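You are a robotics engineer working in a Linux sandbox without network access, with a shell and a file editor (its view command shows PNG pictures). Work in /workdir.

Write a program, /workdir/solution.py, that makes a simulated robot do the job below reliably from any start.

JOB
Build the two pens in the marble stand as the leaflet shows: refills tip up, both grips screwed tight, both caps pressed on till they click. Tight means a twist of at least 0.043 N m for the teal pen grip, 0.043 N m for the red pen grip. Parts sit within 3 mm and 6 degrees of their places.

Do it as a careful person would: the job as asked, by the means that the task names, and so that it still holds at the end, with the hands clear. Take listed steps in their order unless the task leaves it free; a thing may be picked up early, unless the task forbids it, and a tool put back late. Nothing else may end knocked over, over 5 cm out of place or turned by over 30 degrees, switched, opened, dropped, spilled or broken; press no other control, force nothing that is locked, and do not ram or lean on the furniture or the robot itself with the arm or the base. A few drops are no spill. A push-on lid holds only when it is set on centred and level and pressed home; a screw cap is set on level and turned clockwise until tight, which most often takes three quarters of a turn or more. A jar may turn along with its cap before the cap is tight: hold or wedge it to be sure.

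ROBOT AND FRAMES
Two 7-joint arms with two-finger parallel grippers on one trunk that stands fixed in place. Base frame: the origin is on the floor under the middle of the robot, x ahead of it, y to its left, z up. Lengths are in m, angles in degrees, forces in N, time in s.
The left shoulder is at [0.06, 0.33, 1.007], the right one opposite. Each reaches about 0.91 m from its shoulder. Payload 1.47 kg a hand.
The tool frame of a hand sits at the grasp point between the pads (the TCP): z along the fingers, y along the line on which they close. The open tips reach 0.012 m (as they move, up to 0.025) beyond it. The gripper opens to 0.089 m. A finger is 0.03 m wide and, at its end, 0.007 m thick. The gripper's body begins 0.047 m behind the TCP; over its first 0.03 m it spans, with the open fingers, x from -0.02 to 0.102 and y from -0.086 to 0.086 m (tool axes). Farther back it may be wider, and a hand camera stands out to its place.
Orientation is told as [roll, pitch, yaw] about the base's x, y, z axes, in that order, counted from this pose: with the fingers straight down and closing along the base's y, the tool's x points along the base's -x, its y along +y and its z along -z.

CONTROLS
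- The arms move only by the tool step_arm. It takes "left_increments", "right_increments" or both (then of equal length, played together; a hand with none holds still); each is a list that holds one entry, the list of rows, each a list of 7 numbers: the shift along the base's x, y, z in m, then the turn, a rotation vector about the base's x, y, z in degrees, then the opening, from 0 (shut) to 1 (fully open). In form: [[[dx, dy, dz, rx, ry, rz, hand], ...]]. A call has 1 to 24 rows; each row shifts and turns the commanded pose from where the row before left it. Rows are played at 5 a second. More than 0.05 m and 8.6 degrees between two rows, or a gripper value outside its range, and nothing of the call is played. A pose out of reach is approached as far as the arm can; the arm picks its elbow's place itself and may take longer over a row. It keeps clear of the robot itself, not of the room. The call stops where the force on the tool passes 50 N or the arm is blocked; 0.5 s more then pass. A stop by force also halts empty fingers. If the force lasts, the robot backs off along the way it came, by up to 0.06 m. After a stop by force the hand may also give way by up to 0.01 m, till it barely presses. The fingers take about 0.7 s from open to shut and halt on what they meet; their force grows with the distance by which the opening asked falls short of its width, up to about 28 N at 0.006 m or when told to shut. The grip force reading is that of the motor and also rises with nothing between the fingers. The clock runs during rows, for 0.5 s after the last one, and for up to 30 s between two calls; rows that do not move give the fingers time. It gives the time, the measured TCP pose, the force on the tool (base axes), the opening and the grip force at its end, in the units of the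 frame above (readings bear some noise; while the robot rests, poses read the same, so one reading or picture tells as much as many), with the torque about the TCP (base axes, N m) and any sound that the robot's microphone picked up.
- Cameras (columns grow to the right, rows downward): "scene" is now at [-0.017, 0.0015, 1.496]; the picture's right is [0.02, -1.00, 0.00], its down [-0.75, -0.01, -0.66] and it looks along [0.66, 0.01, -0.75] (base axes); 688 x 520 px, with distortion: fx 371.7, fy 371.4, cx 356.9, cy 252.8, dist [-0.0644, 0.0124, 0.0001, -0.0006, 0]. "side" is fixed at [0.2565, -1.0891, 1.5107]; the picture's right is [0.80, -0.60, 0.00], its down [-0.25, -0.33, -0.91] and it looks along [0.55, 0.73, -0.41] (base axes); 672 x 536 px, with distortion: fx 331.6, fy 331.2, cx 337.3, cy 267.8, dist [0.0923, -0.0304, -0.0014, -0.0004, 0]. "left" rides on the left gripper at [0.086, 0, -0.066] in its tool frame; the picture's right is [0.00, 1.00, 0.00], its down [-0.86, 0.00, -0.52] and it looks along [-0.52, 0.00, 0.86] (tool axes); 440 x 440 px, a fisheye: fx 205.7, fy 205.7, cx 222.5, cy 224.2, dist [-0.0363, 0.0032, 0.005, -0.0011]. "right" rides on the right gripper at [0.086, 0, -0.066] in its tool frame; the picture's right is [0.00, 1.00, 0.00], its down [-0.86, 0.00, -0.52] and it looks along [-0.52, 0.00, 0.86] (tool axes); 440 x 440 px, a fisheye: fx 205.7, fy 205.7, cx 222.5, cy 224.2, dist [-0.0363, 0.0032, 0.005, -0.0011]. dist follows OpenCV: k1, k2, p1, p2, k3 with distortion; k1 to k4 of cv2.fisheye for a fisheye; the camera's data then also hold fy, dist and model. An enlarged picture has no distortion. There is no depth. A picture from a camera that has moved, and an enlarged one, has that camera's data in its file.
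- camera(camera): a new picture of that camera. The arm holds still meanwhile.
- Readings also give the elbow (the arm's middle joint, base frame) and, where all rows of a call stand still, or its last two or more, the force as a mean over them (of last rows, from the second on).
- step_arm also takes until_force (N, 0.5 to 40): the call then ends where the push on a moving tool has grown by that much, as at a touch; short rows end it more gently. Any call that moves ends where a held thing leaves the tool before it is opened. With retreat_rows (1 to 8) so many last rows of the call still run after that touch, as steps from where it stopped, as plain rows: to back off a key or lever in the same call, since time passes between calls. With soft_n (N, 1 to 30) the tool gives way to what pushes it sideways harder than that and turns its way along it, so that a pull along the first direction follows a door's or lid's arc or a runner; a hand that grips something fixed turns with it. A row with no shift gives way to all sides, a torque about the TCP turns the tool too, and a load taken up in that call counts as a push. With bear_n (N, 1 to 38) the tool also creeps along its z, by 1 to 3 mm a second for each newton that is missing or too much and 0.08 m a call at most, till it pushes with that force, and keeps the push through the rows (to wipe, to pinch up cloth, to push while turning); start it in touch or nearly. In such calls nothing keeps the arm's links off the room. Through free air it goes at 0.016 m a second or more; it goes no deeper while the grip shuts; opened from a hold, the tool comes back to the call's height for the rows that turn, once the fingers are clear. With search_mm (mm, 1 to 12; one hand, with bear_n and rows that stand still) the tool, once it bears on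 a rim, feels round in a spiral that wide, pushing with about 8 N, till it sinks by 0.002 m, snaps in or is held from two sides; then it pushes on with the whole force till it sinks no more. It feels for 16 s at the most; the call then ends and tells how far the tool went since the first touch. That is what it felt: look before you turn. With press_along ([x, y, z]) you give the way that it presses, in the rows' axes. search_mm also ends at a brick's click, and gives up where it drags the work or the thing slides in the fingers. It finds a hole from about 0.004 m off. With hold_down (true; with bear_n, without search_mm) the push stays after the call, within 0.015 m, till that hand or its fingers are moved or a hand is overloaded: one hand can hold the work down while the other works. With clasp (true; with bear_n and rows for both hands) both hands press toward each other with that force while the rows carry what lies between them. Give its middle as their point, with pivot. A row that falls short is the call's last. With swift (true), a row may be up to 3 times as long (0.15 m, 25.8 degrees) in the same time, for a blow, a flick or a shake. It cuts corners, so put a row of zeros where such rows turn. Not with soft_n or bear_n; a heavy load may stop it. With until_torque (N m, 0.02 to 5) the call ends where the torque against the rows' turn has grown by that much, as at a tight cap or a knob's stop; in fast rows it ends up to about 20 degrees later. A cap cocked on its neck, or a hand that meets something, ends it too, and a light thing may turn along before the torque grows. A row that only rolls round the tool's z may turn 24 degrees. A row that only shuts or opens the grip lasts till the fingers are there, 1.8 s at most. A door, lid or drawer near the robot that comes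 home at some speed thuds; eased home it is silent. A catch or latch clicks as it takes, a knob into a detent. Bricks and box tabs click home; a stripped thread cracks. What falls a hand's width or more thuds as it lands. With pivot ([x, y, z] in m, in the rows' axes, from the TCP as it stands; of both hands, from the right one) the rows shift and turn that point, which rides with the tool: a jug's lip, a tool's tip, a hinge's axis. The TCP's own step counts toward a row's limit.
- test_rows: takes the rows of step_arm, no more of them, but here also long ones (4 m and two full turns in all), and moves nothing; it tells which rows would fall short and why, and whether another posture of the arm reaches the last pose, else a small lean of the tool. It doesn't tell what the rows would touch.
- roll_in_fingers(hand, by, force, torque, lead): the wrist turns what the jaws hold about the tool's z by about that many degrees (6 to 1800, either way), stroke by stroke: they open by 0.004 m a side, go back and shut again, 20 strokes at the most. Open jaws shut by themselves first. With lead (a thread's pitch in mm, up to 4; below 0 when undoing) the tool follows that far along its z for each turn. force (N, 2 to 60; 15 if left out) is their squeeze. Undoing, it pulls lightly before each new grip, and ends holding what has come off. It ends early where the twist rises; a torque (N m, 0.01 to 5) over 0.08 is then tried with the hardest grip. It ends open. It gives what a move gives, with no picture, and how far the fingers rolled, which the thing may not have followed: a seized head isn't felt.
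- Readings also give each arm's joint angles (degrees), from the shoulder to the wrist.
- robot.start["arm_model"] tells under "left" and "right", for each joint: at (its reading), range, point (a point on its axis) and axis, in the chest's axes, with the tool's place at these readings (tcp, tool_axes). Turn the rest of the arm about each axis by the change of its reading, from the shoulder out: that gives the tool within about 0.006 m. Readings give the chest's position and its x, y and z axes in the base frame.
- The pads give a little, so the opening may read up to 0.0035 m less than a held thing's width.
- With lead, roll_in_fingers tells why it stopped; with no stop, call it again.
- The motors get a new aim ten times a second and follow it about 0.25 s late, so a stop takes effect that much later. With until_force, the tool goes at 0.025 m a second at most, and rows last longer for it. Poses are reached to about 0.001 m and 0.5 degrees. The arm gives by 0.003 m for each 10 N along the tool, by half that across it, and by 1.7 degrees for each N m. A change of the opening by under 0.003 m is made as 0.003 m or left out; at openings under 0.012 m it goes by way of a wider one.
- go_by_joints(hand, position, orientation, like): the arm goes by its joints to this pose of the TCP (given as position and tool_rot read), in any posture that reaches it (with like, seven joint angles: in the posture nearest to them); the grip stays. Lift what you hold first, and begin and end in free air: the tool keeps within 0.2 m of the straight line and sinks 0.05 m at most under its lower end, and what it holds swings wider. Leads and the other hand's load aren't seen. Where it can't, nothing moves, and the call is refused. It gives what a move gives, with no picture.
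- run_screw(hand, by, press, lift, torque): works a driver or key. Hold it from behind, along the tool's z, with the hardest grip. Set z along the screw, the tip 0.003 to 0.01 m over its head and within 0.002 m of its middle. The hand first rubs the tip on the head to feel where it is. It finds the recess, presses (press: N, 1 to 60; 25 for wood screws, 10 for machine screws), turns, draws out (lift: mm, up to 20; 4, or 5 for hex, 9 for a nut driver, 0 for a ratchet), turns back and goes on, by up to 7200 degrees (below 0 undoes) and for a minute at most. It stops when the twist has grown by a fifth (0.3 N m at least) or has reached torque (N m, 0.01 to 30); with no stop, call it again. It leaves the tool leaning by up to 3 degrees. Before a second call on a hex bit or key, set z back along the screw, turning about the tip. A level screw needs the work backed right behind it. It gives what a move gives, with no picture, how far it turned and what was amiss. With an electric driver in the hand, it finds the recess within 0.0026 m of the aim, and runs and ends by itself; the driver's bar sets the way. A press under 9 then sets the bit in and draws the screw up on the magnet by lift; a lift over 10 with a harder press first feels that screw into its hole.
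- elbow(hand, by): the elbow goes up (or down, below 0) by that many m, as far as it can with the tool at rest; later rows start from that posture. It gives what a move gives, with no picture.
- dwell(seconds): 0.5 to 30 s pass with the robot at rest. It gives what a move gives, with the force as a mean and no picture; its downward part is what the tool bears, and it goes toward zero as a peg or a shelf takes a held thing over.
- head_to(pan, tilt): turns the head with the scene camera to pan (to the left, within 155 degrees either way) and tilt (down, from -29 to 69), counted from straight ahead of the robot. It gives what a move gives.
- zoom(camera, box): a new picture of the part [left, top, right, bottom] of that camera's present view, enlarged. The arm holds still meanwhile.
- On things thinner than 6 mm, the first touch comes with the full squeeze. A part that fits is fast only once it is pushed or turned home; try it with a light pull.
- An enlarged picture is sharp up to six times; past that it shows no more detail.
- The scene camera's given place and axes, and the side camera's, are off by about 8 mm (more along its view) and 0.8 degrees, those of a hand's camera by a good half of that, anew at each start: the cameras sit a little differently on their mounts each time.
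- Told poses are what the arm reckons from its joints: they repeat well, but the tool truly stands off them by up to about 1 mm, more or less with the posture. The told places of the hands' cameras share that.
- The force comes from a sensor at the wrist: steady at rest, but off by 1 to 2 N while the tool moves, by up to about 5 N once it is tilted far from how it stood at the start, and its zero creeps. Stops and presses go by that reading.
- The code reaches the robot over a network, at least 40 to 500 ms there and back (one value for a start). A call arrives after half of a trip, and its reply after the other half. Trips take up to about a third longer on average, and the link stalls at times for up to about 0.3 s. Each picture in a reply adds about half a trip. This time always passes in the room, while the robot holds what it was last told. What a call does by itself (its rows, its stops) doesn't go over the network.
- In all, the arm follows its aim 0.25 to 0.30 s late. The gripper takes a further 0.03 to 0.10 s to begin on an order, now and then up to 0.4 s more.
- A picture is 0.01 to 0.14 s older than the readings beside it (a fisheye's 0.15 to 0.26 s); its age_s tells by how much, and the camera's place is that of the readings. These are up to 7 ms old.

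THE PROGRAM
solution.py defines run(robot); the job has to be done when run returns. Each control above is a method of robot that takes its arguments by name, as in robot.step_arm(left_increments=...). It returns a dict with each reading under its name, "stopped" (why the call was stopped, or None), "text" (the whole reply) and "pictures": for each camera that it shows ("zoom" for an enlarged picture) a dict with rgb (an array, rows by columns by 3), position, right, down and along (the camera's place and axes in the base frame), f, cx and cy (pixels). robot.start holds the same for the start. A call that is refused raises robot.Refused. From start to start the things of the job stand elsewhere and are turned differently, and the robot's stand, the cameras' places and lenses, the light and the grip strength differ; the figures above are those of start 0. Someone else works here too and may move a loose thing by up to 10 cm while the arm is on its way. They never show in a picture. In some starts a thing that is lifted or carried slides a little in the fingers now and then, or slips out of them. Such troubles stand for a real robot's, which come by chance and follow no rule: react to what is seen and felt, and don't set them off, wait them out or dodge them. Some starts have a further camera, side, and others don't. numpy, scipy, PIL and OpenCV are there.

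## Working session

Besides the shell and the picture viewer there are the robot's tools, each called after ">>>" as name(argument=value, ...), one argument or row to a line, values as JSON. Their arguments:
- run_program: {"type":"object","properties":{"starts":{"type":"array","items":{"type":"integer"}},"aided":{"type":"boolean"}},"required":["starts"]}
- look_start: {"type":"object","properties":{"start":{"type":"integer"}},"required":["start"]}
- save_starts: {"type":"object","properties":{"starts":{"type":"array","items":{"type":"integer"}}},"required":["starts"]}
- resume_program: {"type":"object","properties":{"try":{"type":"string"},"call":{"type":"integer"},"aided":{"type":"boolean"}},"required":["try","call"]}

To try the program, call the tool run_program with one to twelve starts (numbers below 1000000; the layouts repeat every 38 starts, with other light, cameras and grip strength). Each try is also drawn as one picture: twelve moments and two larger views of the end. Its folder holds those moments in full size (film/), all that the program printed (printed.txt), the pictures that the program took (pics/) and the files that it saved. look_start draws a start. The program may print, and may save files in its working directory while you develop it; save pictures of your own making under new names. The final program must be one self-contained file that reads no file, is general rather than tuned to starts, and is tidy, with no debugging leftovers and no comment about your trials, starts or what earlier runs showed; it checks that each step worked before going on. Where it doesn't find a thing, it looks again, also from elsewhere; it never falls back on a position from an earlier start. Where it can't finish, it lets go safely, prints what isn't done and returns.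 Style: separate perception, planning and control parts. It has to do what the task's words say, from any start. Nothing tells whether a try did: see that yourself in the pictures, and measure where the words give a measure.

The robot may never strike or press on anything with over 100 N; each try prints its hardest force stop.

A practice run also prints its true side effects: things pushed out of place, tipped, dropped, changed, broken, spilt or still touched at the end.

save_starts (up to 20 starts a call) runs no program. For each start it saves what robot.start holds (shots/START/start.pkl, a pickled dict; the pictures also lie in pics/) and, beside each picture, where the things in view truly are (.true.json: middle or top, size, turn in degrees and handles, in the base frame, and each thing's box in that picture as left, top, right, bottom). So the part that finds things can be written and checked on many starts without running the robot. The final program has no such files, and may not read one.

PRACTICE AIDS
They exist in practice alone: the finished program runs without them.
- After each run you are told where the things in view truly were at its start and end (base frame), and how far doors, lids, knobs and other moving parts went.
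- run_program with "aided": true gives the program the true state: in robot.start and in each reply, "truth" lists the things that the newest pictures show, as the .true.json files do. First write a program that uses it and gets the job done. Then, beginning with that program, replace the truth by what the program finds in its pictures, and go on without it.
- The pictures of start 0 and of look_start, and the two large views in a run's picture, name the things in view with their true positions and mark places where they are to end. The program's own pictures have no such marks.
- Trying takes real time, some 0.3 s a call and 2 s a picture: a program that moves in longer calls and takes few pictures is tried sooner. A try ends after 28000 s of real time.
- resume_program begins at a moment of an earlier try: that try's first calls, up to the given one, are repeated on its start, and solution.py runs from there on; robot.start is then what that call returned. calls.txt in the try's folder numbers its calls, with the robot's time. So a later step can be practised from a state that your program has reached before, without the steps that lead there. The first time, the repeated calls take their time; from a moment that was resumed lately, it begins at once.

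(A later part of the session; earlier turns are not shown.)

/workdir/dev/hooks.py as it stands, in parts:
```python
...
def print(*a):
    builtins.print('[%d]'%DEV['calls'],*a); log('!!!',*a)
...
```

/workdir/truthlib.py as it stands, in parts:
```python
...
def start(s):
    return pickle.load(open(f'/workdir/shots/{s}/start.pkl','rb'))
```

```bash
cd /workdir; cat src/40_survey*; cat dev/t_survey.py
```

```text
# ======================================================================================
# Perception: finding things on the table
# ======================================================================================

PITCH = 0.001               # what a pixel of an overhead view covers on the table


def overhead_view(tiles, low, high, table):
    """Joins pictures from one place into a white-balanced one that looks straight down."""
    eye = tiles[0].camera.p
    columns, rows = np.round((np.array(high) - low)[::-1] / PITCH).astype(int)
    view = View(np.zeros((rows, columns, 3)), (eye[2] - table) / PITCH, (np.array(high) - eye[:2])[::-1] / PITCH,
                Pose(eye, np.array([-EY, -EX, -UP]).T), tiles[0].tool, tiles[0].opening)
    ground = view.at_height(np.dstack(np.meshgrid(np.arange(columns), np.arange(rows))), table)
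    total = np.zeros((rows, columns, 1), np.float32)
    for tile in tiles:
        pixels = tile.project(ground)
        inside = np.minimum(pixels - 1, tile.size - 2 - pixels).min(axis=2, keepdims=True)
        weight = (ramp(inside, 0, 30) ** 2 * (tile.f / 500) ** 4).astype(np.float32)
        rgb = sample(tile.rgb, pixels)
        shared = ((weight > 0) & (total > 0))[..., 0]
        if shared.sum() > 200:
            rgb *= np.median((view.rgb[shared] + 1) / (rgb[shared] + 1), axis=0)
        total += weight
        view.rgb += (rgb - view.rgb) * weight / np.maximum(total, 1e-12)
    colours = view.rgb[total[..., 0] > 0][::7]
    for _ in range(2):
        greyish = np.ptp(colours, axis=1) / (colours.max(axis=1) + 1)
        gain = 130 / np.median(colours[greyish <= np.percentile(greyish, 60)], axis=0)
        colours, view.rgb = colours * gain, view.rgb * gain.astype(np.float32)
    return view


def peaks(scores, count, floor, spacing):
    """Pixels of the highest local maxima."""
    highest = cv2.dilate(scores, np.ones((spacing, spacing), np.uint8))
    rows, columns = np.nonzero((scores >= highest) & (scores > floor))
    return np.c_[columns, rows][np.argsort(-scores[rows, columns])[:count]]


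def annulus(inner, outer):
    reach = np.arange(-int(outer) - 1, int(outer) + 2)
    radius = np.hypot(*np.meshgrid(reach, reach))
    kernel = ((radius >= inner) & (radius <= outer)).astype(np.float32)
    return kernel / kernel.sum()


def disc(width):
    return cv2.getStructuringElement(cv2.MORPH_ELLIPSE, (2 * int(width / 2 / PITCH) + 1,) * 2)


def cover(view, solids, grow=0.003):
    """Which pixels these (shape, pose)s fill."""
    mask = np.zeros(view.rgb.shape[:2], np.uint8)
    for shape, pose in solids:
        points = LEAFLET_SHEET if shape is LEAFLET else shape.skin
        cv2.fillConvexPoly(mask, cv2.convexHull(view.project(pose(points)).astype(np.int32)), 1)
    return cv2.dilate(mask, disc(2 * grow)) > 0


def blobs(mask, least):
    """The pixels of each connected patch of at least so many, the largest first."""
    count, labels, stats, _ = cv2.connectedComponentsWithStats(mask.astype(np.uint8))
    order = [k for k in np.argsort(-stats[:, cv2.CC_STAT_AREA]) if k and stats[k, cv2.CC_STAT_AREA] >= least]
    return [np.argwhere(labels == k)[:, ::-1].astype(np.float32) for k in order[:8]]


def best_fit(fits, floor):
    return max((fit for fit in fits if fit.quality > floor), key=lambda fit: fit.quality, default=None)


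def joint_quality(fits):
    """One rating for fits of the same thing in several views, of which the best counts most."""
    qualities = [fit.quality for fit in fits]
    return 0.7 * max(qualities) + 0.3 * np.mean(qualities)


def find_stand(views, table):
    """The stand's pose, from a teal and a red collar that lie the right way apart."""
    fits = []
    for view in views:
        scale = 1 / view.pixel_size(np.r_[view.camera.p[:2], table + STAND_TOP])
        collars = []
        for colour in COLOURS:
            inner, outer = (cv2.filter2D(view.tints[colour], -1, annulus(a * scale, b * scale))
                            for a, b in ((0.010, 0.014), (0.017, 0.021)))
            collars.append(view.at_height(peaks(inner - outer, 3, 0.25, 15), table + STAND_TOP))
        for teal, red in itertools.product(*collars):
            if abs(apart(teal, red) - 0.090) < 0.012:
                guess = upright((teal + red) / 2 - STAND_TOP * UP, heading(teal - red) - 90)
                fits.append(fit_shape([view], STAND, guess, shifts(0.004) + [
                    along_sight(view, guess.p, 0.03, 0.03), Freedom(UP, 3, 5, guess.p)]))
    fit = best_fit(fits, 0.5)
    return fit and fit.pose


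def find_leaflet(views, stand):
    """The leaflet that stands behind the stand."""
    guess = stand @ upright([0.10, 0.02, 0])
    fit = fit_shape(views, LEAFLET, guess, [Freedom(stand.R[:, 0], 0.05, 0.07), Freedom(stand.R[:, 1], 0.1, 0.15),
                                            Freedom(UP, 15, 25, guess.p)], [(STAND, stand)])
    return fit.pose if fit.quality > 0.5 else None


def find_slab(views, shape, table, solids, last):
    """A wooden rack or board, where it was last seen or at a patch of wood of about its size."""
    block = shape.body[0]
    area = np.prod((np.array(block.high) - block.low)[:2]) / PITCH ** 2
    fits = [fit_shape(views, shape, last, shifts(0.006, 0.03) + [Freedom(UP, 3, 12, last.p)], solids)] if last else []
    for view in views:
        wood = (view.tints['wood'] > 0.5) & (view.rgb.max(axis=2) > 130)
        wood |= view.tints['teal'] + view.tints['red'] > 0.5
        wood = cv2.morphologyEx((wood & ~cover(view, solids)).astype(np.uint8), cv2.MORPH_CLOSE, disc(0.011))
        for pixels in blobs(cv2.morphologyEx(wood, cv2.MORPH_OPEN, disc(0.045)), 0.45 * area):
            middle, _, angle = cv2.minAreaRect(pixels)
            place = view.at_height(middle, table + block.high[2]) - block.high[2] * UP
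            known = any(apart(place, fit.pose.p) < 0.02 and fit.quality > 0.7 for fit in fits)
            if len(pixels) < 1.8 * area and not known:
                for yaw in (wrap(-angle, 180), wrap(90 - angle, 180)):
                    fits.append(fit_shape(views, shape, upright(place, yaw),
                                          shifts(0.016, 0.03) + [Freedom(UP, 6, 12, place)], solids))
    fit = best_fit(fits, 0.6)
    return fit and fit.pose


def ring_places(view, hidden):
    """Pixels round which the edges run in a circle as wide as a ring."""
    gx, gy = view.slopes(1.0)
    radius = RING_BAND.r0 / PITCH
    scores = np.zeros(view.rgb.shape[:2], np.float32)
    for angle in range(0, 180, 15):
        normal = level(angle)[:2]
        merit = edge_merit(*steps_across(gx, gy, normal))
        for reach in (-radius, radius, -0.78 * radius, 0.78 * radius):
            scores += cv2.warpAffine(merit, np.c_[np.eye(2), reach * normal], tuple(view.size)) / 48
    return peaks(scores * ~hidden, 4, 0.22, 13)


def colour_patches(view, colour, hidden, least):
    """The pixels of each patch of a colour."""
    mask = ((view.tints[colour] > 0.5) & ~hidden).astype(np.uint8)
    return blobs(cv2.morphologyEx(mask, cv2.MORPH_CLOSE, disc(0.007)), least)


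def share_explained(view, patch, kind, pose):
    """How much of a patch of colour a part in this pose accounts for."""
    columns, rows = patch.T.astype(int)
    return cover(view, [(Shape(kind.shape.painted[0][:1]), pose)], 0.002)[rows, columns].mean()


def taken_up(scene, view):
    """The pixels of an overhead view that are off the table or show something known."""
    parts = [(shape, pose) for shape, pose in scene.solids() if shape not in (STAND, RACK, BOARD)]
    collars = [(SOCKET, scene.in_pen(colour, STAND_TOP - SOCKET_FLOOR)) for colour in COLOURS]
    return cover(view, parts + collars + ([(LEAFLET, scene.leaflet)] if scene.leaflet else []))


def resting(scene, kind, pose):
    """The pose, set on what the part rests on if it is about level with that, or has sunk into it."""
    middle = pose.at(kind.shape.length / 2)
    if pose.stands:
        lift = scene.support(middle) + kind.shape.length / 2 - middle[2]
        return pose.shifted(lift * UP) if abs(lift) < 0.004 else pose
    lower_end = pose.at(0 if pose.axis[2] > 0 else kind.shape.length)
    lift, end_lift = (scene.support(point) + kind.radius - point[2] for point in (middle, lower_end))
    if abs(pose.axis[2]) < 0.13 and -0.005 < lift < 0.01:
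        return pose.turned(swing(pose.axis, pose.axis * [1, 1, 0]), middle).shifted(lift * UP)
    return pose.shifted(end_lift * UP) if 0 < end_lift < 0.01 else pose


def rating(views, shape, pose, solids):
    """How well a pose fits the views in which it isn't hidden. Each view rates it by itself, as
    the cameras agree only to a millimetre."""
    showing = [view for view in views if view.shows(pose(shape.skin[::7]), solids).mean() > 0.3]
    return joint_quality([fit_shape([view], shape, pose, shifts(0.0015), solids) for view in showing or views])


def fit_loose(views, kind, colour, guess, solids):
    """Fits a part in the first view; and its height and slope in all views, if that is clearly better."""
    middle = guess.at(kind.shape.length / 2)
    spin = [] if guess.stands and kind is not BARRELS else [Freedom(UP, 16, 20, middle)]
    plain = fit_shape(views[:1], kind.shape, guess, shifts(0.008, 0.01) + spin, solids, colour).pose
    middle = plain.at(kind.shape.length / 2)
    ray = unit(middle - views[0].camera.p)
    freedoms = shifts(0.001, 0.003) + [Freedom(ray, 0.014, 0.012)]
    if not guess.stands:
        freedoms += [Freedom(UP, 0, 5, middle), Freedom(unit(np.cross(ray, plain.axis)), 20, 20, middle)]
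    free = fit_shape(views, kind.shape, plain, freedoms, solids, colour).pose
    return best_fit([Fit(pose, rating(views, kind.shape, pose, solids) - doubt, [])
                     for pose, doubt in ((plain, 0.0), (free, 0.02))], -1)


def supports_at(scene, view, pixel):
    """The heights of all that a low thing which shows at this pixel may rest on."""
    place = view.at_height(pixel, scene.table + 0.015)
    return sorted({scene.support(place + reach * level(angle))
                   for reach in (0.01, 0.022) for angle in range(0, 360, 45)})


def guesses_for(scene, kind, view, patch):
    """Yields ways in which a part may lie or stand so that its colour shows as this patch."""
    band, _ = kind.shape.painted[0]
    pixel, direction = patch.mean(axis=0), np.r_[np.linalg.eigh(np.cov(patch.T))[1][::-1, 1], 0]
    along, on_a_flat = (band.z0 + band.z1) / 2, upright(np.zeros(3), 90 if kind is BARRELS else 0)
    for support in supports_at(scene, view, pixel):
        for axis in (direction, -direction):
            yield lying(view.at_height(pixel, support + kind.radius) - along * axis, axis) @ on_a_flat
        yield upright(view.at_height(pixel, support + along) - along * UP)
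        if kind is CAPS:
            yield Pose(view.at_height(pixel, support + CAP.length - along) + along * UP, turn(180 * EX))


def convincing(kind, fit, tint):
    """Whether a fit will do. A ring has no colour to bear it out, and any straight edge is like a lying refill."""
    if kind is RINGS:
        return fit.quality > (0.78 if fit.pose.stands else 0.64)
    return fit.quality > 0.48 and tint > (0.55 if kind is REFILLS and not fit.pose.stands else 0.2)


def identify(scene, views, colour, candidates, explained):
    """The best of the (kind, guess) candidates as a Part, or None if none of them fits."""
    def rated(kind, guess):
        fit = fit_loose(views, kind, colour, guess, scene.solids())
        tint = tint_of(views, kind.shape, fit.pose, colour, scene.solids())
        part = Part(kind, colour if kind.coloured else None, resting(scene, kind, fit.pose))
        plausible = convincing(kind, fit, tint) and part.middle[2] > scene.table
        return -fit.quality - 0.5 * tint - explained(kind, fit.pose) if plausible else np.inf, part

    best = cheapest(rated(kind, guess) for kind, guess in candidates)
    if best and not best[1].stands:
        kind, pose, middle = best[1].kind, best[1].pose, best[1].middle
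        for slope in (0, 0.3, -0.3):
            sloping = pose.turned(swing(pose.axis, unit(pose.axis * [1, 1, 0]) + slope * UP), middle)
            best = cheapest([best, rated(kind, resting(scene, kind, sloping))])


def find_racked(scene, views):
    """The parts that stand in the rack."""
    slots = [Part(kind, None, scene.rack @ upright([kind.slot[0], y, kind.slot[1]]))
             for kind in KINDS if kind.slot for y in RACK_COLUMNS]
    found = []
    for part in slots:
        shape = part.kind.shape
        solids = scene.solids() + [(other.kind.shape, other.pose) for other in slots if other is not part]
        fits = [fit_shape([view], shape, part.pose, shifts(0.002, 0.003), solids) for view in views]
        tints = {colour: max(tint_of([view], shape, fit.pose, colour, solids) for view, fit in zip(views, fits))
                 for colour in COLOURS}
        colour = max(tints, key=tints.get) if part.kind.coloured else None
        if joint_quality(fits) > 0.6 and scene.missing(part.kind, colour) > 0:
            found.append(Part(part.kind, colour, part.pose))
    return found


def ring_guesses(scene, view):
    """Yields lists of ways in which a ring may lie flat, or else stand on its rim, at one place."""
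    half = RING.length / 2
    holes = [(RING, scene.rack @ upright([kind.slot[0], y, RACK_BLOCK.high[2] - half]))
             for kind in (BARRELS, GRIPS) for y in RACK_COLUMNS if scene.rack]
    for pixel in ring_places(view, taken_up(scene, view) | cover(view, holes, 0)):
        yield [upright(view.at_height(pixel, z + half) - half * UP) for z in supports_at(scene, view, pixel)]
    wooden = [(shape, pose) for shape, pose in scene.fixtures() if shape is not STAND]
    for patch in colour_patches(view, 'gold', taken_up(scene, view) | cover(view, wooden), 15):
        if np.ptp(patch, axis=0).max() < 0.028 / PITCH:
            pixel = patch.mean(axis=0)
            middles = [view.at_height(pixel, z + RINGS.radius) for z in supports_at(scene, view, pixel)]
            axes = [level(heading(view.camera.p - middles[0]) + angle) for angle in range(-75, 90, 30)]
            yield [lying(middle - half * axis, axis) for middle in middles for axis in axes]


def refill_guesses(scene, view):
    """Yields lists of ways in which a refill may lie or stand with its blue plug at one place."""
    for patch in colour_patches(view, 'blue', taken_up(scene, view), 6):
        fits = []
        for guess in guesses_for(scene, REFILLS, view, patch):
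            spin = [] if guess.stands else [Freedom(UP, 95, 1e4, guess.at(PLUG.z1 / 2))]
            fits.append(fit_shape([view], REFILL, guess, shifts(0.003) + spin, scene.solids()))
        yield [fit.pose for fit in sorted(fits, key=lambda fit: -fit.quality)[:2] if fit.quality > 0.4]


def find_loose(scene, view, close_up):
    """Adds the missing parts that an overhead view shows to the scene."""
    def add(colour, candidates, reach, explained=lambda kind, pose: 0):
        places = [guess.at(kind.shape.length / 2) for kind, guess in candidates]
        if places and all(apart(places[0], part.middle) > 0.01 for part in scene.loose):
            part = identify(scene, close_up(places[0], reach), colour, candidates, explained)
            scene.loose += [part] if part else []

    for colour in COLOURS:
        for patch in colour_patches(view, colour, taken_up(scene, view), 60):
            kinds = [kind for kind in KINDS if kind.coloured and scene.missing(kind, colour) > 0]
            candidates = [(kind, guess) for kind in kinds for guess in guesses_for(scene, kind, view, patch)]
            longest = max((kind.shape.length for kind in kinds), default=0)
            add(colour, candidates, longest / 2 + 0.015, partial(share_explained, view, patch))
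    for kind, colour, reach, places in ((RINGS, None, 0.024, ring_guesses), (REFILLS, 'blue', 0.075, refill_guesses)):
        for guesses in places(scene, view) if scene.missing(kind) > 0 else ():
            add(colour, [(kind, guess) for guess in guesses], reach)
            if scene.missing(kind) <= 0:
                break


def follow_stand(scene, views, close_up):
    """Notes where the stand is now, should it have been moved."""
    if max(fit_shape([view], STAND, scene.stand, shifts(0.002), scene.solids()).quality for view in views) > 0.5:
        return
    stand = find_stand(views, scene.table)
    if not stand:
        raise Trouble('the stand was not found')
    scene.move_stand(upright([*stand.p[:2], scene.table], stand.yaw))
    scene.move_stand(fit_shape(close_up(stand.at(STAND_TOP), 0.09), STAND, scene.stand,
                               shifts(0.008) + [Freedom(UP, 2, 3, scene.stand.p)], scene.solids()).pose)


def survey(scene, views, close_up):
    """Finds the stand, leaflet, rack, board and loose parts anew in overhead views.

    close_up(place, reach) gives enlarged views of a place, the steepest first."""
    rack, board = scene.rack, scene.board
    scene.loose, scene.rack, scene.board = [], None, None
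    follow_stand(scene, views, close_up)
    scene.leaflet = find_leaflet(views, scene.stand) or scene.leaflet
    known = [(STAND, scene.stand)] + ([(LEAFLET, scene.leaflet)] if scene.leaflet else [])
    scene.rack = find_slab(views, RACK, scene.table, known, rack)
    scene.board = find_slab(views, BOARD, scene.table, known + ([(RACK, scene.rack)] if scene.rack else []), board)
    if scene.rack:
        scene.loose += find_racked(scene, close_up(scene.rack.at(0.06), 0.09))
    for view in views:
        find_loose(scene, view, close_up)
# t_survey.py SRC out RUNPREFIX.. : replay find_loose on the first survey of each run and after each drop; compare with the truth
import sys
exec(open('/workdir/dev/devlib.py').read().replace('/workdir/src/',sys.argv[1]))
from multiprocessing import Pool
import time
def work(run):
    V,F,S=survey_calls(run); L=open('/workdir/runs/%s/log.txt'%run).read(); out=[]
    drops=[int(m) for m in re.findall(r"\[(\d+) \d+\] !!! [^\n]*(?:injected drop|left the tool)",L)]
    ns=[S[0]]+[next(s for s in S if s[0]>d) for d in drops if S[-1][0]>d]
    states=sorted(pickle.load(open('/workdir/runs/%s/dev.pkl'%run,'rb'))['states'])
    for n,stand in ns:
        after=[k for k in states if k>=n]
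        sc,arms=load_state(run,after[0]) if after else (None,None)
        before,_=load_state(run,n) if states[0]<=n else (None,None)
        if sc is None: continue
        if before: sc.pens=before.pens
        else: sc.pens={c:[] for c in COLOURS}
        tags=[]
        for t in V.tags:
            if t>n:
                if t!=(tags[-1] if tags else n)+1: break
                tags.append(t)
        truth={}
        for t in [n-3,n-2,n-1,n]+tags:
            for x in V[t].truth: truth[(x['name'],tuple(np.round(x['centre'],2)))]=x
        truth=[x for x in truth.values() if any(k.name in x['name'].split()[-1] for k in KINDS)]
        racked=[x for x in truth if sc.rack and x['tilt']<5 and 'ring' not in x['name'] and 'cap' not in x['name'] and RACK_BLOCK.contains(np.r_[sc.rack.inverse(np.array(x['centre']))[:2],.01])]
        sc.loose=[]
        for x in racked:
            k=next(k for k in KINDS if k.name==x['name'].split()[-1]); sc.loose.append(Part(k,x['name'].split()[0] if k.coloured else None,upright(np.array(x['centre'])-UP*k.shape.length/2,sc.rack.yaw)))
        want=[x for x in truth if x not in racked and min(apart(x['centre'],sc.in_pen(c,0).p) for c in COLOURS)>.008 and x['centre'][2]>.7]
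        def close_up(place,reach):
            best=[min((np.linalg.norm(V[t].project(place)-220)+abs(V[t].pixel_size(place)*220-reach*1.4)*2000,t) for t in tags if V[t].side==side) for side in SIDES]
            return sorted([V[t] for _,t in best],key=lambda v:apart(v.tool.p,place))
        k0=len(sc.loose); t0=time.time()
        for o in overheads(V,n,stand): find_loose(sc,o,close_up)
        found=sc.loose[k0:]
        for x in want:
            c=[p for p in found if p.kind.name==x['name'].split()[-1] and apart(p.middle,x['centre'])<.012]
            if c:
                p=c[0]; found.remove(p); tl=angle_between(p.pose.axis,UP); e=abs(tl-x['tilt']); e=min(e,abs(180-tl-x['tilt'])) if p.kind is RINGS else e
                out.append((run,n,x['name'],x['tilt'],round(1e3*apart(p.middle,x['centre']),1),round(1e3*(p.middle[2]-x['centre'][2]),1),round(e)))
            else: out.append((run,n,x['name'],x['tilt'],'MISSED',x['centre']))
        out+=[(run,n,'FALSE',p.kind.name,p.middle.round(3).tolist()) for p in found]
        out.append((run,n,'time',round(time.time()-t0)))
    return out
runs=[os.path.basename(d) for p in sys.argv[3:] for d in sorted(glob.glob('/workdir/runs/%s*'%p))]
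R=sum(Pool(2).map(work,runs,1),[]); pickle.dump(R,open(sys.argv[2],'wb'))
ok=[r for r in R if len(r)==7]; bad=[r for r in R if r[2]!='time' and (len(r)!=7 or r[4]>3 or abs(r[5])>3 or r[6]>6)]
print(len(ok),'found; mean err %.2f'%np.mean([r[4] for r in ok]),'time %.0f'%np.mean([r[3] for r in R if r[2]=='time'])); [print(r[0][:3]+r[0][9:],*r[1:]) for r in bad]
```

```bash
cd /workdir; cat dev/a52.py; cat dev/hooks.py | head -120; cat dev/lg.sh; ls runs | tail -30
```

```text
import re,sys,glob,pickle,numpy as np
# when the stand or rack moved, and during which step
for pre in sys.argv[1:]:
  for d in sorted(glob.glob('runs/%s*'%pre)):
    try: D=pickle.load(open(d+'/dev.pkl','rb')); L=open(d+'/log.txt').read()
    except Exception as e: continue
    steps=[(int(m.group(1)),m.group(2)) for m in re.finditer(r"\[(\d+) \d+\] >> ((?:fit|screw|press|turn_clip|recover) ?\w* ?\w*)",L)]
    V=D['views']; last={}; out=[]
    for k in sorted(V):
        for t in V[k]['truth']:
            n=t['name'].split()[-1]
            if n not in('stand','rack','board'): continue
            c=np.array(t['centre'])
            if n in last and np.linalg.norm((c-last[n][0])[:2])>0.0015:
                out.append('%s %s %d-%d %s'%(n,((c-last[n][0])[:2]*1e3).round().astype(int).tolist(),last[n][1],k,[s for q,s in steps if q<k][-1])); last[n]=(c,k)
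            elif n not in last or np.allclose(c,last[n][0]): last[n]=(c,k)
    if out: print(d[5:],'; '.join(out))

# ---- development hooks (never part of the final file) ----
import pickle, time, traceback, builtins
DEV={'n':0,'truth':{},'calls':0,'clock':0,'fits':[]}
_log=open('log.txt','w')
def log(*a):
    builtins.print('[%d %.0f]'%(DEV['calls'],DEV['clock']),*a,file=_log,flush=True)
def print(*a):
    builtins.print('[%d]'%DEV['calls'],*a); log('!!!',*a)
def mm(v): return (np.asarray(v)*1000).round(1).tolist()
def _shape_name(shape):
    return next((k for k,v in globals().items() if v is shape and k.isupper()),'shape')
_fit_shape=fit_shape
def fit_shape(views,shape,guess,freedoms,solids=(),colour=None):
    fit=_fit_shape(views,shape,guess,freedoms,solids,colour)
    DEV['n']+=1
    tags=[getattr(v,'tag','o') for v in views]
    log('  fit%d'%DEV['n'],_shape_name(shape),'q%.2f'%fit.quality,mm(fit.pose.p),'d',mm(fit.pose.p-guess.p),'ax',np.degrees(fit.pose.axis).round(1).tolist(),'yaw %.1f'%fit.pose.yaw,tags)
    P=lambda p:(p.p,p.R)
    DEV['fits'].append(dict(n=DEV['n'],tags=tags,shape=_shape_name(shape),guess=P(guess),pose=P(fit.pose),q=fit.quality,colour=colour,
        free=[(f.direction,f.span,f.sigma,f.pivot) for f in freedoms],solids=[(_shape_name(s),P(p)) for s,p in solids]))
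    return fit
_look=Hand.look
def _look2(self,points,margin=0.012):
    v=_look(self,points,margin); v.tag=DEV['calls']
    DEV.setdefault('views',{})[v.tag]=dict(f=v.f,c=v.centre,cp=v.camera.p,cR=v.camera.R,tp=v.tool.p,tR=v.tool.R,op=v.opening,side=self.side,truth=DEV['truth'])
    return v
Hand.look=_look2
_call=Link.call
def _call2(self,control,**a):
    DEV['calls']+=1
    try: r=_call(self,control,**a)
    except Trouble as e: log('   refused',str(e)[:200]); raise
    DEV['clock']=r.get('clock',DEV['clock'])
    if r.get('truth'): DEV['truth']=r['truth']
    extra={k:v for k,v in r.items() if k not in('text','pictures','truth','clock','taken') and not k.startswith(('left','right','chest','head','stopped in')) and v}
    if 'stopped' in extra: extra['stopped']=extra['stopped'][:110]
    if control!='zoom':
        s='left' if ('left_increments' in a or a.get('hand')=='left') else 'right'
        log('   .',s[0],control if control!='step_arm' else len(a[s+'_increments'][0]),{k:v for k,v in a.items() if 'incr' not in k and k not in('like','position','orientation','hand')} or '',mm(r[s+'_position']),'F',r[s+'_contact_force'],'T',r[s+'_torque'],'op',r[s+'_opening'],'q',[round(q) for q in r[s+'_joint angles']],extra or '')
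    return r
Link.call=_call2
def _traced(owner,name,after=None):
    f=getattr(owner,name) if owner else globals()[name]
    def g(*a,**k):
        if owner: log('>>',name,*[x if isinstance(x,str) else getattr(x,'name',None) or getattr(x,'side','') for x in a[1:]])
        r=f(*a,**k)
        if after: log('<<',name,after(r,*a))
        return r
    if owner: setattr(owner,name,g)
    else: globals()[name]=g
def _true(word): return [(t['name'],mm(t['centre']),t.get('yaw'),t.get('tilt')) for t in DEV['truth'] if word in t['name'] and 'rack' not in t['name']]
def _parts(scene): return '\n'+'\n'.join('      %s %s %s ax %s'%(p.colour,p.kind.name,mm(p.middle),p.pose.axis.round(2)) for p in scene.loose)+'\n      '+str([(n,mm(p.p),round(p.yaw,1)) for n in('stand','leaflet','rack','board') for p in[getattr(scene,n)] if p])
for _n in ('fit','screw','press','insert','recover','reach_for','turn_clip','put_aside'): _traced(Job,_n)
for _n in ('approach','take','put_down'): _traced(Workshop,_n)
_traced(Workshop,'feel_height',lambda r,s,h,p:(r and round(r*1000,2),mm(p)))
_traced(None,'still_possible',lambda r,*a:r)
_traced(Workshop,'calibrate',lambda r,s,h:(mm(h.correction.p),turn_vector(h.correction.R).round(2).tolist(),mm(r.p),round(r.yaw,2)))
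_traced(None,'calibrate_camera',lambda r,*a:(mm(r[1]),round(r[2],2),list(map(len,a[0]))))
_traced(None,'survey',lambda r,scene,*a:_parts(scene))
_traced(None,'plan_pick',lambda r,*a:r and (r.side,'tilt',round(angle_between(r.held.axis,-UP)),'held',mm(r.held.p),'gap',r.gap,'az',round(heading(r.tool.R[:,0]))))
_traced(None,'plan_sweep',lambda r,*a:(r.side,r.tilt,round(r.low),round(r.high)))
_traced(None,'refind',lambda r,v,s,part,span:(r and mm(r.at(part.kind.shape.length/2)),sorted(_true(part.kind.name),key=lambda t:np.linalg.norm(np.array(t[1])/1000-part.middle))[:1]))
_traced(None,'find_in_hand',lambda r,v,kind,g,s:(r and mm(r.at(kind.shape.length/2)),'guess',mm(g.at(kind.shape.length/2)),sorted(_true(kind.name),key=lambda t:np.linalg.norm(np.array(t[1])/1000-g.p))[:1]))
_traced(None,'find_on_pen',lambda r,v,s,c,kind:(r and round((r-kind.seat)*1000,2),[t for t in _true(kind.name)+(_true('barrel') if kind is GRIPS else []) if apart(np.array(t[1])/1000,s.in_pen(c,0).p)<.02]))
_traced(None,'plan_touch',lambda r,*a:(r[0],round(angle_between(r[1].axis,-UP))))
_traced(None,'plan_shift',lambda r,*a:r[0] and (r[0].side,r[0].width,mm(r[1].p)))
_traced(None,'find_clip',lambda r,v,cap,c:(round(r,1),_true(c+' pen cap')))
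_run=run
def run(robot):
    try: _run(robot)
    except Exception:
        log(traceback.format_exc()); builtins.print(traceback.format_exc()[-900:])
    pickle.dump(dict(views=DEV.get('views'),fits=DEV['fits'],states=DEV.get('states')),open('dev.pkl','wb'))
    builtins.print('clock',DEV['clock'],'calls',DEV['calls'])
_steps_left=Job.steps_left
def _state(job):
    P=lambda p:p and (p.p.tolist(),p.R.tolist()); PP=lambda q:(KINDS.index(q.kind),q.colour,P(q.pose)); s=job.scene
    return dict(calls=DEV['calls'],fix={n:P(getattr(s,n)) for n in('stand','leaflet','rack','board')},loose=[PP(q) for q in s.loose],pens={c:[PP(q) for q in s.pens[c]] for c in COLOURS},
      hands={k:(P(h.aim),h.asked,P(h.correction),h.offset.tolist(),{a:(v if a!='rgb' else None) for a,v in h.lens.items() if a in('f','cx','cy','dist','rgb')}) for k,h in job.shop.hands.items()},done=[str(x) for x in job.done],start=DEV['start'])
def _steps_left2(self):
    if not self.shop.load and self.scene.stand and DEV.get('saved')!=DEV['calls']:
        DEV['saved']=DEV['calls']; DEV.setdefault('states',{})[DEV['calls']]=_state(self)
    return _steps_left(self)
Job.steps_left=_steps_left2
RESUME=None
_init=Job.__init__
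def _init2(self,robot):
    J=lambda x:{k:J(v) for k,v in x.items()} if isinstance(x,dict) else np.asarray(x).tolist()
    if not RESUME:
        DEV['start']={k:J(robot.start[k]) for k in('arm_model','chest position','chest axes')}
        return _init(self,robot)
    R=RESUME; DEV['calls']=R['calls']; DEV['start']=R['start']; P=lambda p:p and Pose(np.array(p[0]),np.array(p[1])); PP=lambda q:Part(KINDS[q[0]],q[1],P(q[2]))
    robot.start.update(R['start']); robot.start['pictures']={k:dict(h[4],rgb=np.zeros((440,440,3))) for k,h in R['hands'].items()}
    _init(self,robot); s=self.scene
    for n,p in R['fix'].items(): setattr(s,n,P(p))
    s.loose=[PP(q) for q in R['loose']]; s.pens={c:[PP(q) for q in R['pens'][c]] for c in COLOURS}
    for k,h in self.shop.hands.items():
        e=R['hands'][k]; h.aim,h.asked,h.correction,h.offset=P(e[0]),e[1],P(e[2]),np.array(e[3])
    self.done={x for x in self.steps if str(x) in R['done']}
    self.prepare=lambda:None
    first=[R.get('skip_survey',True)]; rec=self.recover
    def recover(*a):
        if first[0]: first[0]=False
        else: rec(*a)
    self.recover=recover
Job.__init__=_init2
#!/bin/bash
# lg.sh RUN FROM TO [grep -v pattern]
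awk -v a=$2 -v b=$3 '{n=substr($1,2)+0; if ($1 ~ /^\[/) keep=(n>=a && n<=b); if (keep) print}' /workdir/runs/$1/log.txt | grep -v "${4:-XXXX}" | sed 's/ T \[[^]]*\]//; s/np.float64//g; s/stopped in row//; s/the force on the tool changed by as much as was asked.*/FORCE/; s/, /,/g' | cut -c1-${W:-210}
033_start229
033_start234
033_start238
033_start244
033_start259
033_start260
034_start263
034_start266
034_start267
034_start270
034_start272
034_start273
034_start276
034_start279
034_start283
034_start289
034_start295
034_start297
035_start304
035_start305
035_start308
035_start310
035_start313
035_start316
035_start320
035_start327
035_start335
035_start337
035_start339
035_start341
```

```bash
cd /workdir; cat > dev/a53.py <<'E'
import re,sys,glob
# every search_down: kind, z before/after, lateral drift, time, message
for pre in sys.argv[1:]:
  for d in sorted(glob.glob('runs/%s*'%pre)):
    try: L=open(d+'/log.txt').read().split('\n')
    except Exception: continue
    kind=None; hist=[]
    for i,l in enumerate(L):
        m=re.search(r'>> fit (\w+) (\w+)',l)
        if m: kind=m.group(1); 
        m=re.match(r"\[(\d+) (\d+)\]    \. \w .*?\[([-\d.]+), ([-\d.]+), ([-\d.]+)\] F \[([^\]]*)\]",l)
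        if m:
            cur=(int(m.group(1)),int(m.group(2)),[float(m.group(k)) for k in(3,4,5)],m.group(6))
            if 'search_mm' in l:
                p=hist[-1]; pp=hist[-2]; ppp=hist[-3]
                print(d[5:8]+d[14:],cur[0],kind,'prev dz %.1f %.1f'%(pp[2][2]-ppp[2][2],p[2][2]-pp[2][2]),'F0',p[3].replace(' ',''),'| d',[round(a-b,1) for a,b in zip(cur[2],p[2])],'t',cur[1]-p[1],'F',cur[3].replace(' ',''))
            hist.append(cur)
E
python dev/a53.py 027 028 029 03 | cut -c1-170
```

```text
027153 93 barrel prev dz -0.2 -6.5 F0 -0.3,0.2,0.1 | d [-4.7, 1.8, -28.4] t 19 F 5.7,-4.4,6.5
027158 91 barrel prev dz 0.6 -7.1 F0 -0.1,0.1,-0.4 | d [0.5, -0.2, -28.3] t 4 F 0.6,0.5,0.6
027158 115 barrel prev dz 0.9 -6.9 F0 0.4,0.3,-0.6 | d [-4.3, 0.2, -28.5] t 14 F 1.2,0.0,0.0
027164 118 barrel prev dz 0.1 -6.6 F0 -1.1,0.8,0.2 | d [-1.1, 0.8, -29.9] t 4 F -0.4,0.6,0.7
027165 92 barrel prev dz 0.3 -5.7 F0 -0.6,0.2,0.5 | d [-0.4, -0.3, -29.0] t 5 F -0.1,0.0,0.7
027165 114 barrel prev dz -10.8 -6.2 F0 -0.8,0.2,0.0 | d [0.7, -0.7, -28.0] t 4 F -0.1,-0.1,0.0
027166 116 barrel prev dz -0.1 -5.8 F0 0.0,0.1,-0.6 | d [0.2, 0.1, -28.1] t 4 F 0.5,-0.5,0.0
027168 93 barrel prev dz -10.3 -6.2 F0 -0.4,0.0,0.3 | d [-2.8, 0.7, -28.4] t 9 F 0.8,-0.2,0.5
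027168 213 refill prev dz 0.0 -2.9 F0 -0.3,0.5,1.1 | d [1.3, -1.7, -2.1] t 18 F -0.6,0.6,8.5
027168 215 refill prev dz -2.1 0.2 F0 0.1,-0.2,1.7 | d [-1.9, -0.1, -1.1] t 18 F 0.2,-0.1,8.0
027173 112 barrel prev dz 0.8 -5.3 F0 0.1,-0.4,0.2 | d [0.5, 0.5, -29.6] t 4 F 0.1,-0.1,1.1
027179 91 barrel prev dz -10.8 -6.7 F0 0.0,-0.2,0.2 | d [-4.9, 0.8, -28.6] t 19 F 3.7,-1.2,9.1
027184 89 barrel prev dz -10.2 -6.4 F0 -0.3,0.0,0.0 | d [1.1, -0.1, -28.0] t 4 F 0.0,0.0,0.5
027184 115 barrel prev dz 0.1 -5.2 F0 0.2,-0.1,-0.2 | d [1.1, -0.2, -29.5] t 4 F 0.1,0.1,0.4
028192 510 refill prev dz -18.7 0.0 F0 -1.2,-1.9,-1.7 | d [0.6, 1.1, -0.4] t 18 F -1.4,-2.7,6.1
028192 512 refill prev dz -0.4 0.2 F0 -1.3,-2.4,-0.8 | d [-1.1, -0.9, -0.2] t 17 F -0.9,-1.2,5.4
028192 524 refill prev dz -18.3 0.0 F0 -0.8,-2.3,-1.1 | d [-1.0, -2.1, -0.4] t 18 F -0.4,-1.0,5.2
028192 526 refill prev dz -0.4 0.3 F0 -0.7,-1.7,-1.2 | d [1.4, -2.1, -0.1] t 17 F -1.9,-2.2,4.9
028192 540 refill prev dz -17.7 0.1 F0 -1.1,-2.1,-1.4 | d [5.8, 0.6, -27.0] t 10 F -1.2,-2.1,-2.9
028201 136 barrel prev dz -6.1 0.2 F0 1.1,1.7,-0.6 | d [0.8, 0.6, -28.6] t 5 F 1.3,1.4,0.3
028201 159 barrel prev dz -6.3 0.1 F0 0.9,1.6,-0.3 | d [-0.2, -0.1, -28.6] t 5 F 1.7,1.0,0.8
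028209 157 barrel prev dz -6.8 0.0 F0 0.7,-0.3,0.8 | d [2.8, -0.1, -30.1] t 11 F 1.5,-0.2,1.4
028209 179 barrel prev dz -6.6 0.2 F0 0.4,-0.2,0.5 | d [1.1, 0.8, -28.2] t 4 F 0.2,-0.3,0.8
028214 156 barrel prev dz -6.7 -0.2 F0 -1.6,0.7,-0.1 | d [0.2, -0.4, -28.4] t 5 F -0.7,-0.1,-0.1
028218 131 barrel prev dz -6.5 0.1 F0 -0.3,0.2,-0.3 | d [0.2, -0.2, -28.9] t 3 F 0.2,0.2,0.2
033219 117 barrel prev dz -6.0 0.1 F0 -0.8,0.0,0.4 | d [0.7, -0.2, -28.8] t 4 F -0.6,-0.4,1.1
033223 113 barrel prev dz -6.4 0.2 F0 -0.9,-0.1,0.3 | d [0.9, -0.5, -28.2] t 5 F -0.2,-0.7,0.4
033224 116 barrel prev dz -4.3 0.2 F0 0.1,-0.5,-0.2 | d [0.4, -0.7, -28.9] t 5 F 0.5,-0.2,0.5
033227 91 barrel prev dz -6.6 0.0 F0 -0.4,-0.4,0.2 | d [0.4, 0.0, -28.5] t 4 F 0.2,-0.3,0.6
033229 92 barrel prev dz -5.7 -0.4 F0 -0.5,0.3,-0.3 | d [0.5, 0.5, -28.3] t 4 F 0.3,0.0,0.3
033234 119 barrel prev dz -5.9 -0.4 F0 0.2,0.3,-0.3 | d [-4.7, 0.7, -28.6] t 20 F 8.6,-3.6,7.1
033238 90 barrel prev dz -6.6 0.0 F0 -1.3,1.0,-1.2 | d [0.5, -0.2, -28.3] t 4 F -0.8,0.5,-0.2
033244 120 barrel prev dz -6.1 0.0 F0 0.0,0.3,-0.4 | d [0.0, -0.5, -28.2] t 4 F 0.3,-0.2,0.3
033244 248 grip prev dz -38.3 0.0 F0 0.2,0.0,0.5 | d [-0.9, -0.7, -1.3] t 18 F 2.3,0.9,6.3
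033260 89 barrel prev dz -7.4 0.1 F0 -0.2,0.9,-0.8 | d [0.0, 0.2, -28.3] t 3 F 0.0,0.6,-0.1
034263 96 barrel prev dz -6.6 0.1 F0 -1.0,0.5,-0.1 | d [1.7, -0.3, -28.7] t 4 F -0.2,0.3,0.0
034267 120 barrel prev dz -6.1 -0.1 F0 0.1,0.1,0.2 | d [0.4, -0.1, -28.5] t 4 F 0.6,0.0,0.7
034270 94 barrel prev dz -7.2 0.2 F0 -0.2,0.5,0.0 | d [0.6, -0.3, -28.2] t 5 F 0.3,-0.2,1.0
034270 178 ring prev dz -3.2 0.0 F0 0.1,0.4,1.7 | d [-0.1, 1.6, -6.8] t 3 F 0.4,0.1,2.5
034272 93 barrel prev dz -7.3 0.5 F0 -0.3,1.2,-0.3 | d [0.8, -0.8, -28.4] t 5 F 0.2,1.3,0.3
034272 118 barrel prev dz -7.2 0.1 F0 -0.1,1.5,-0.2 | d [0.4, -1.0, -28.0] t 5 F 0.1,1.1,1.0
034273 96 barrel prev dz -6.2 0.0 F0 -0.1,0.0,-0.4 | d [1.3, 0.7, -28.4] t 4 F -0.2,0.4,0.4
034276 92 barrel prev dz -6.6 0.5 F0 0.2,0.0,0.2 | d [0.5, -0.4, -28.7] t 4 F 0.2,-0.4,0.5
034276 119 barrel prev dz -6.3 0.3 F0 0.2,0.8,-0.5 | d [-0.2, 0.0, -28.5] t 4 F 0.4,0.0,0.1
034283 116 barrel prev dz -6.0 -0.5 F0 0.0,-0.3,-0.3 | d [-2.4, -0.8, -28.0] t 19 F 0.9,1.2,9.8
034289 96 barrel prev dz -7.2 0.9 F0 -0.5,-0.2,-0.2 | d [0.2, 0.2, -28.8] t 4 F 0.1,-0.4,-0.3
034295 96 barrel prev dz -5.8 0.4 F0 -0.7,0.0,-0.5 | d [0.9, -0.5, -28.6] t 3 F 0.0,-0.5,0.3
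034297 121 barrel prev dz -7.4 0.5 F0 0.2,-0.4,-0.3 | d [0.8, -0.1, -28.7] t 4 F 0.4,-0.3,-0.1
035304 111 barrel prev dz -5.7 0.0 F0 0.2,0.9,0.3 | d [1.7, -0.6, -28.5] t 4 F 0.2,1.1,0.3
035305 117 barrel prev dz -6.4 0.4 F0 -0.7,1.0,1.0 | d [-5.6, 0.5, -29.3] t 19 F 5.4,-2.4,8.0
035308 123 barrel prev dz -6.8 0.0 F0 0.1,1.3,1.5 | d [-3.4, -1.7, -28.3] t 20 F 1.2,1.2,11.8
035310 90 barrel prev dz -6.7 -0.2 F0 0.4,0.8,-0.1 | d [1.4, -0.8, -28.3] t 5 F 0.6,0.2,0.9
035313 118 barrel prev dz -7.9 0.4 F0 -0.9,0.1,-0.6 | d [0.4, -0.2, -28.4] t 4 F -0.1,0.0,0.0
035313 240 ring prev dz -5.5 0.0 F0 0.2,-0.3,1.1 | d [-0.1, -2.2, -8.7] t 7 F 0.3,-0.2,1.4
035320 92 barrel prev dz -6.8 -0.1 F0 0.0,-0.6,-0.8 | d [0.3, 0.1, -28.3] t 4 F 0.6,-0.6,-0.2
035320 209 ring prev dz -5.1 0.0 F0 0.1,1.2,0.2 | d [1.2, -1.4, -9.0] t 6 F 0.0,1.4,1.4
035337 90 barrel prev dz -7.1 0.6 F0 -0.1,0.1,-0.1 | d [0.5, 0.1, -29.0] t 4 F 0.4,0.0,0.2
035339 116 barrel prev dz -20.7 0.0 F0 -0.2,-0.3,0.8 | d [-3.8, 2.9, -1.6] t 18 F 7.5,-5.9,6.7
```

```bash
cd /workdir; ls runs/035_start305; grep -n "^ *117\b" runs/035_start305/calls.txt | cut -c1-600; W=420 dev/lg.sh 035_start305 113 119 fit; W=420 dev/lg.sh 035_start339 110 122 ' fit[0-9]'; ls /tmp/done1; cat /tmp/new.txt
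```

```text
calls.txt
dev.pkl
film
film.png
log.txt
pics
printed.txt
solution.py
117:117 258.1 s step_arm
[113 234]    . l 2  [722.5,-9.8,878.6] F [0.4,0.1,0.1] op 0.0168 q [25,54,8,54,-15,60,34] 
[114 235]    . l 2  [722.4,-10.0,878.7] F [0.5,0.1,0.2] op 0.0168 q [25,54,8,54,-15,60,34] 
[115 237]    . l 19 {'until_force': 3} [722.0,-10.8,872.3] F [-0.2,0.7,-0.1] op 0.0168 q [25,55,8,54,-15,60,35] {'stopped': ' 6 (left hand): FORCE
[116 239]    . l 16 {'until_force': 3} [722.2,-10.9,872.7] F [-0.7,1.0,1.0] op 0.0168 q [25,55,8,54,-15,60,35] {'stopped': ' 3 (left hand): FORCE
[117 258]    . l 3 {'bear_n': 8,'search_mm': 3.0,'press_along': [0,0,-1]} [716.6,-10.4,843.4] F [5.4,-2.4,8.0] op 0.0168 q [25,53,7,63,-15,51,35] {'the left tool went since the first touch': [-0.0054,0.0004,-0.0005]}
[118 260]    . l 1 {'until_force': 3} [716.6,-10.2,843.4] F [0.6,0.2,0.5] op 0.0168 q [25,53,7,63,-15,51,35] {'stopped': ' 1 (left hand): FORCE
[119 261]    . l 2  [716.6,-10.2,843.4] F [0.4,0.1,0.3] op 0.0314 q [25,53,7,63,-15,51,35] 
[111 215] << find_in_hand ([709.3,-40.0,842.3],'guess',[709.2,-40.5,842.3],[('red pen barrel',[709.0,-41.0,843.0],-150.0,0)])
[112 219]    . l 4  [719.5,-59.9,889.6] F [-0.4,-0.1,-0.4] op 0.0168 q [19,54,18,57,-3,51,-32] 
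[113 220]    . l 3 {'until_force': 3} [719.9,-60.2,878.2] F [0.0,0.0,-0.3] op 0.0168 q [19,55,18,57,-4,50,-32] 
[114 224]    . l 19 {'until_force': 3} [720.5,-60.6,857.5] F [-0.5,-0.1,0.9] op 0.0168 q [19,57,17,58,-4,48,-32] {'stopped': ' 14 (left hand): FORCE
[115 225]    . l 9 {'until_force': 3} [720.5,-60.5,857.5] F [-0.2,-0.3,0.8] op 0.0168 q [18,56,17,58,-4,48,-32] {'stopped': ' 3 (left hand): FORCE
[116 243]    . l 3 {'bear_n': 8,'search_mm': 3.0,'press_along': [0,0,-1]} [716.7,-57.6,855.9] F [7.5,-5.9,6.7] op 0.0173 q [17,54,18,65,-4,42,-32] {'the left tool went since the first touch': [-0.0039,0.003,-0.0017]}
[117 244]    . l 8 {'until_force': 3} [716.6,-57.6,855.8] F [0.1,-0.1,0.4] op 0.0168 q [17,53,18,66,-4,42,-32] {'stopped': ' 3 (left hand): FORCE
[118 246]    . l 2  [716.6,-57.6,855.8] F [0.2,0.0,0.2] op 0.0312 q [18,53,18,66,-4,42,-32] 
[119 249]    . l 12  [533.2,-23.0,928.6] F [0.1,0.2,0.4] op 0.0312 q [25,13,13,115,-5,32,4] 
[120 250]    . l 3  [533.3,-23.2,927.3] F [0.1,0.1,0.0] op 0.0312 q [25,13,13,115,-6,32,4] 
[121 250] << find_on_pen ((0.23),[('red pen barrel',[720.0,-60.0,796.0],-150.0,0)])
[121 250] >> fit ring teal
[121 250] << plan_pick ('right','tilt',22,'held',[-12.0,-0.0,28.2],'gap',0.007,'az',48)
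[121 250] >> approach right
[122 257]    . l 24  [358.6,461.4,1118.5] F [0.4,0.1,-0.2] op 0.0312 q [-7,-40,-11,129,-9,78,9] ls: cannot access '/tmp/done1': No such file or directory
```

```bash
cd /workdir; cp solution.py /tmp/sol_final_tmp.py; cat > solution.py <<'E'
import numpy as np
def run(robot):
    s='left' if robot.start['left_opening']<0.02 and robot.start['left_position'][2]<0.95 else 'right'
    p0=np.array(robot.start[s+'_position'])
    def go(rows,**k):
        r=robot.step_arm(**{s+'_increments':[rows]},**k)
        print(k,((np.array(r[s+'_position'])-p0)*1e3).round(1),r[s+'_contact_force'],r['clock'],(r['stopped'] or '')[:30])
    go([[0,0,-0.002,0,0,0,0]]*15,until_force=8)
    go([[0,0,0,0,0,0,0]]*4,bear_n=8,press_along=[0,0,-1])
E
```

```text
(no output)
```

>>> resume_program(
  try="035_start305",
  call=116,
)

```text
start 305: the program ran to its end; ended at 244 s after 2 calls; force stops 0; side effects: pen red barrel is still touched; picture: runs/036_start305/film.png
truly, at the start (base frame, m): teal pen barrel middle [0.661, 0.224, 0.794], turned -79.0 degrees; brass ring middle [0.612, 0.029, 0.744], turned 177.0 degrees; pen refill middle [0.597, 0.264, 0.809], turned -79.0 degrees; red pen barrel middle [0.651, 0.275, 0.794], turned -79.0 degrees; brass ring middle [0.531, 0.035, 0.744], turned 31.0 degrees; pen refill middle [0.607, 0.213, 0.809], turned -79.0 degrees; teal pen grip middle [0.543, 0.253, 0.78], turned -79.0 degrees; teal pen cap middle [0.555, -0.043, 0.748], turned -65.0 degrees; red pen grip middle [0.553, 0.202, 0.78], turned -79.0 degrees; red pen cap middle [0.699, -0.096, 0.756], turned 19.0 degrees; barrel rack middle [0.602, 0.239, 0.754], turned -79.0 degrees; peg board middle [0.687, -0.156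, 0.752], turned -90.0 degrees; marble pen stand middle [0.72, 0.035, 0.76], turned -90.0 degrees; diamond border block middle [0.76, 0.46, 0.752], turned 89.0 degrees
truly, at the end (base frame, m): teal pen barrel middle [0.72, 0.08, 0.796], turned -90.0 degrees; brass ring middle [0.612, 0.029, 0.744], turned 177.0 degrees; pen refill middle [0.597, 0.264, 0.809], turned -79.0 degrees; red pen barrel middle [0.72, -0.011, 0.796], turned -90.0 degrees; brass ring middle [0.531, 0.035, 0.744], turned 31.0 degrees; pen refill middle [0.607, 0.213, 0.809], turned -79.0 degrees; teal pen grip middle [0.543, 0.253, 0.78], turned -79.0 degrees; teal pen cap middle [0.555, -0.043, 0.748], turned -65.0 degrees; red pen grip middle [0.553, 0.202, 0.78], turned -79.0 degrees; red pen cap middle [0.699, -0.096, 0.756], turned 19.0 degrees; marble pen stand middle [0.72, 0.035, 0.76], turned -90.0 degrees; leaflet middle [0.896, 0.015, 0.873], turned -85.0 degrees; peg board middle [0.687, -0.156, 0.752], turned -90.0 degrees; barrel rack middle [0.602, 0.239, 0.754], turned -79.0 degrees; letter w block middle [0.829, 0.384, 0.752], turned 86.0 degrees; letter m block middle [0.902, 0.384, 0.752], turned 87.0 degrees
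{'until_force': 8} [ -0.3  -0.1 -28.6] [-0.4, 0.8, 2.2] 242.6 
{'bear_n': 8, 'press_along': [0, 0, -1]} [ -0.3  -0.1 -28.6] [-2.6, 2.2, 8.1] 244.3
```

>>> resume_program(
  try="035_start308",
  call=122,
)

```text
start 308: the program ran to its end; ended at 234 s after 2 calls; force stops 0; side effects: pen red barrel is still touched; picture: runs/037_start308/film.png
truly, at the start (base frame, m): teal pen barrel middle [0.748, 0.111, 0.794], turned -75.0 degrees; brass ring middle [0.6, -0.294, 0.744], turned -113.0 degrees; pen refill middle [0.681, 0.147, 0.809], turned -75.0 degrees; red pen barrel middle [0.734, 0.161, 0.794], turned -75.0 degrees; brass ring middle [0.642, -0.155, 0.744], turned 52.0 degrees; pen refill middle [0.695, 0.097, 0.809], turned -75.0 degrees; teal pen grip middle [0.628, 0.132, 0.78], turned -75.0 degrees; teal pen cap middle [0.583, -0.108, 0.748], turned 39.0 degrees; red pen grip middle [0.642, 0.082, 0.78], turned -75.0 degrees; red pen cap middle [0.678, -0.012, 0.748], turned 146.0 degrees; leaflet middle [0.646, 0.63, 0.873], turned 90.0 degrees; barrel rack middle [0.688, 0.122, 0.754], turned -75.0 degrees; diamond border block middle [0.81, 0.36, 0.752], turned 89.0 degrees; peg board middle [0.72, -0.25, 0.752], turned -90.0 degrees; marble pen stand middle [0.77, -0.065, 0.76], turned -90.0 degrees; letter w block middle [0.879, 0.362, 0.752], turned 87.0 degrees
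truly, at the end (base frame, m): teal pen barrel middle [0.77, -0.02, 0.796], turned -90.0 degrees; brass ring middle [0.6, -0.294, 0.744], turned -113.0 degrees; pen refill middle [0.681, 0.147, 0.809], turned -75.0 degrees; red pen barrel middle [0.77, -0.11, 0.796], turned -30.0 degrees; brass ring middle [0.642, -0.155, 0.744], turned 52.0 degrees; pen refill middle [0.695, 0.097, 0.809], turned -75.0 degrees; teal pen grip middle [0.628, 0.132, 0.78], turned -75.0 degrees; teal pen cap middle [0.583, -0.108, 0.748], turned 39.0 degrees; red pen grip middle [0.642, 0.082, 0.78], turned -75.0 degrees; red pen cap middle [0.678, -0.012, 0.748], turned 146.0 degrees; marble pen stand middle [0.77, -0.065, 0.76], turned -90.0 degrees; peg board middle [0.72, -0.25, 0.752], turned -90.0 degrees; leaflet middle [0.963, -0.033, 0.873], turned -94.0 degrees; barrel rack middle [0.688, 0.122, 0.754], turned -75.0 degrees; letter w block middle [0.879, 0.284, 0.752], turned 86.0 degrees
{'until_force': 8} [  0.1   0.1 -28.3] [0.0, 0.8, 3.6] 232.1 
{'bear_n': 8, 'press_along': [0, 0, -1]} [  0.1   0.  -28.3] [-1.8, 0.5, 7.8] 233.6
```

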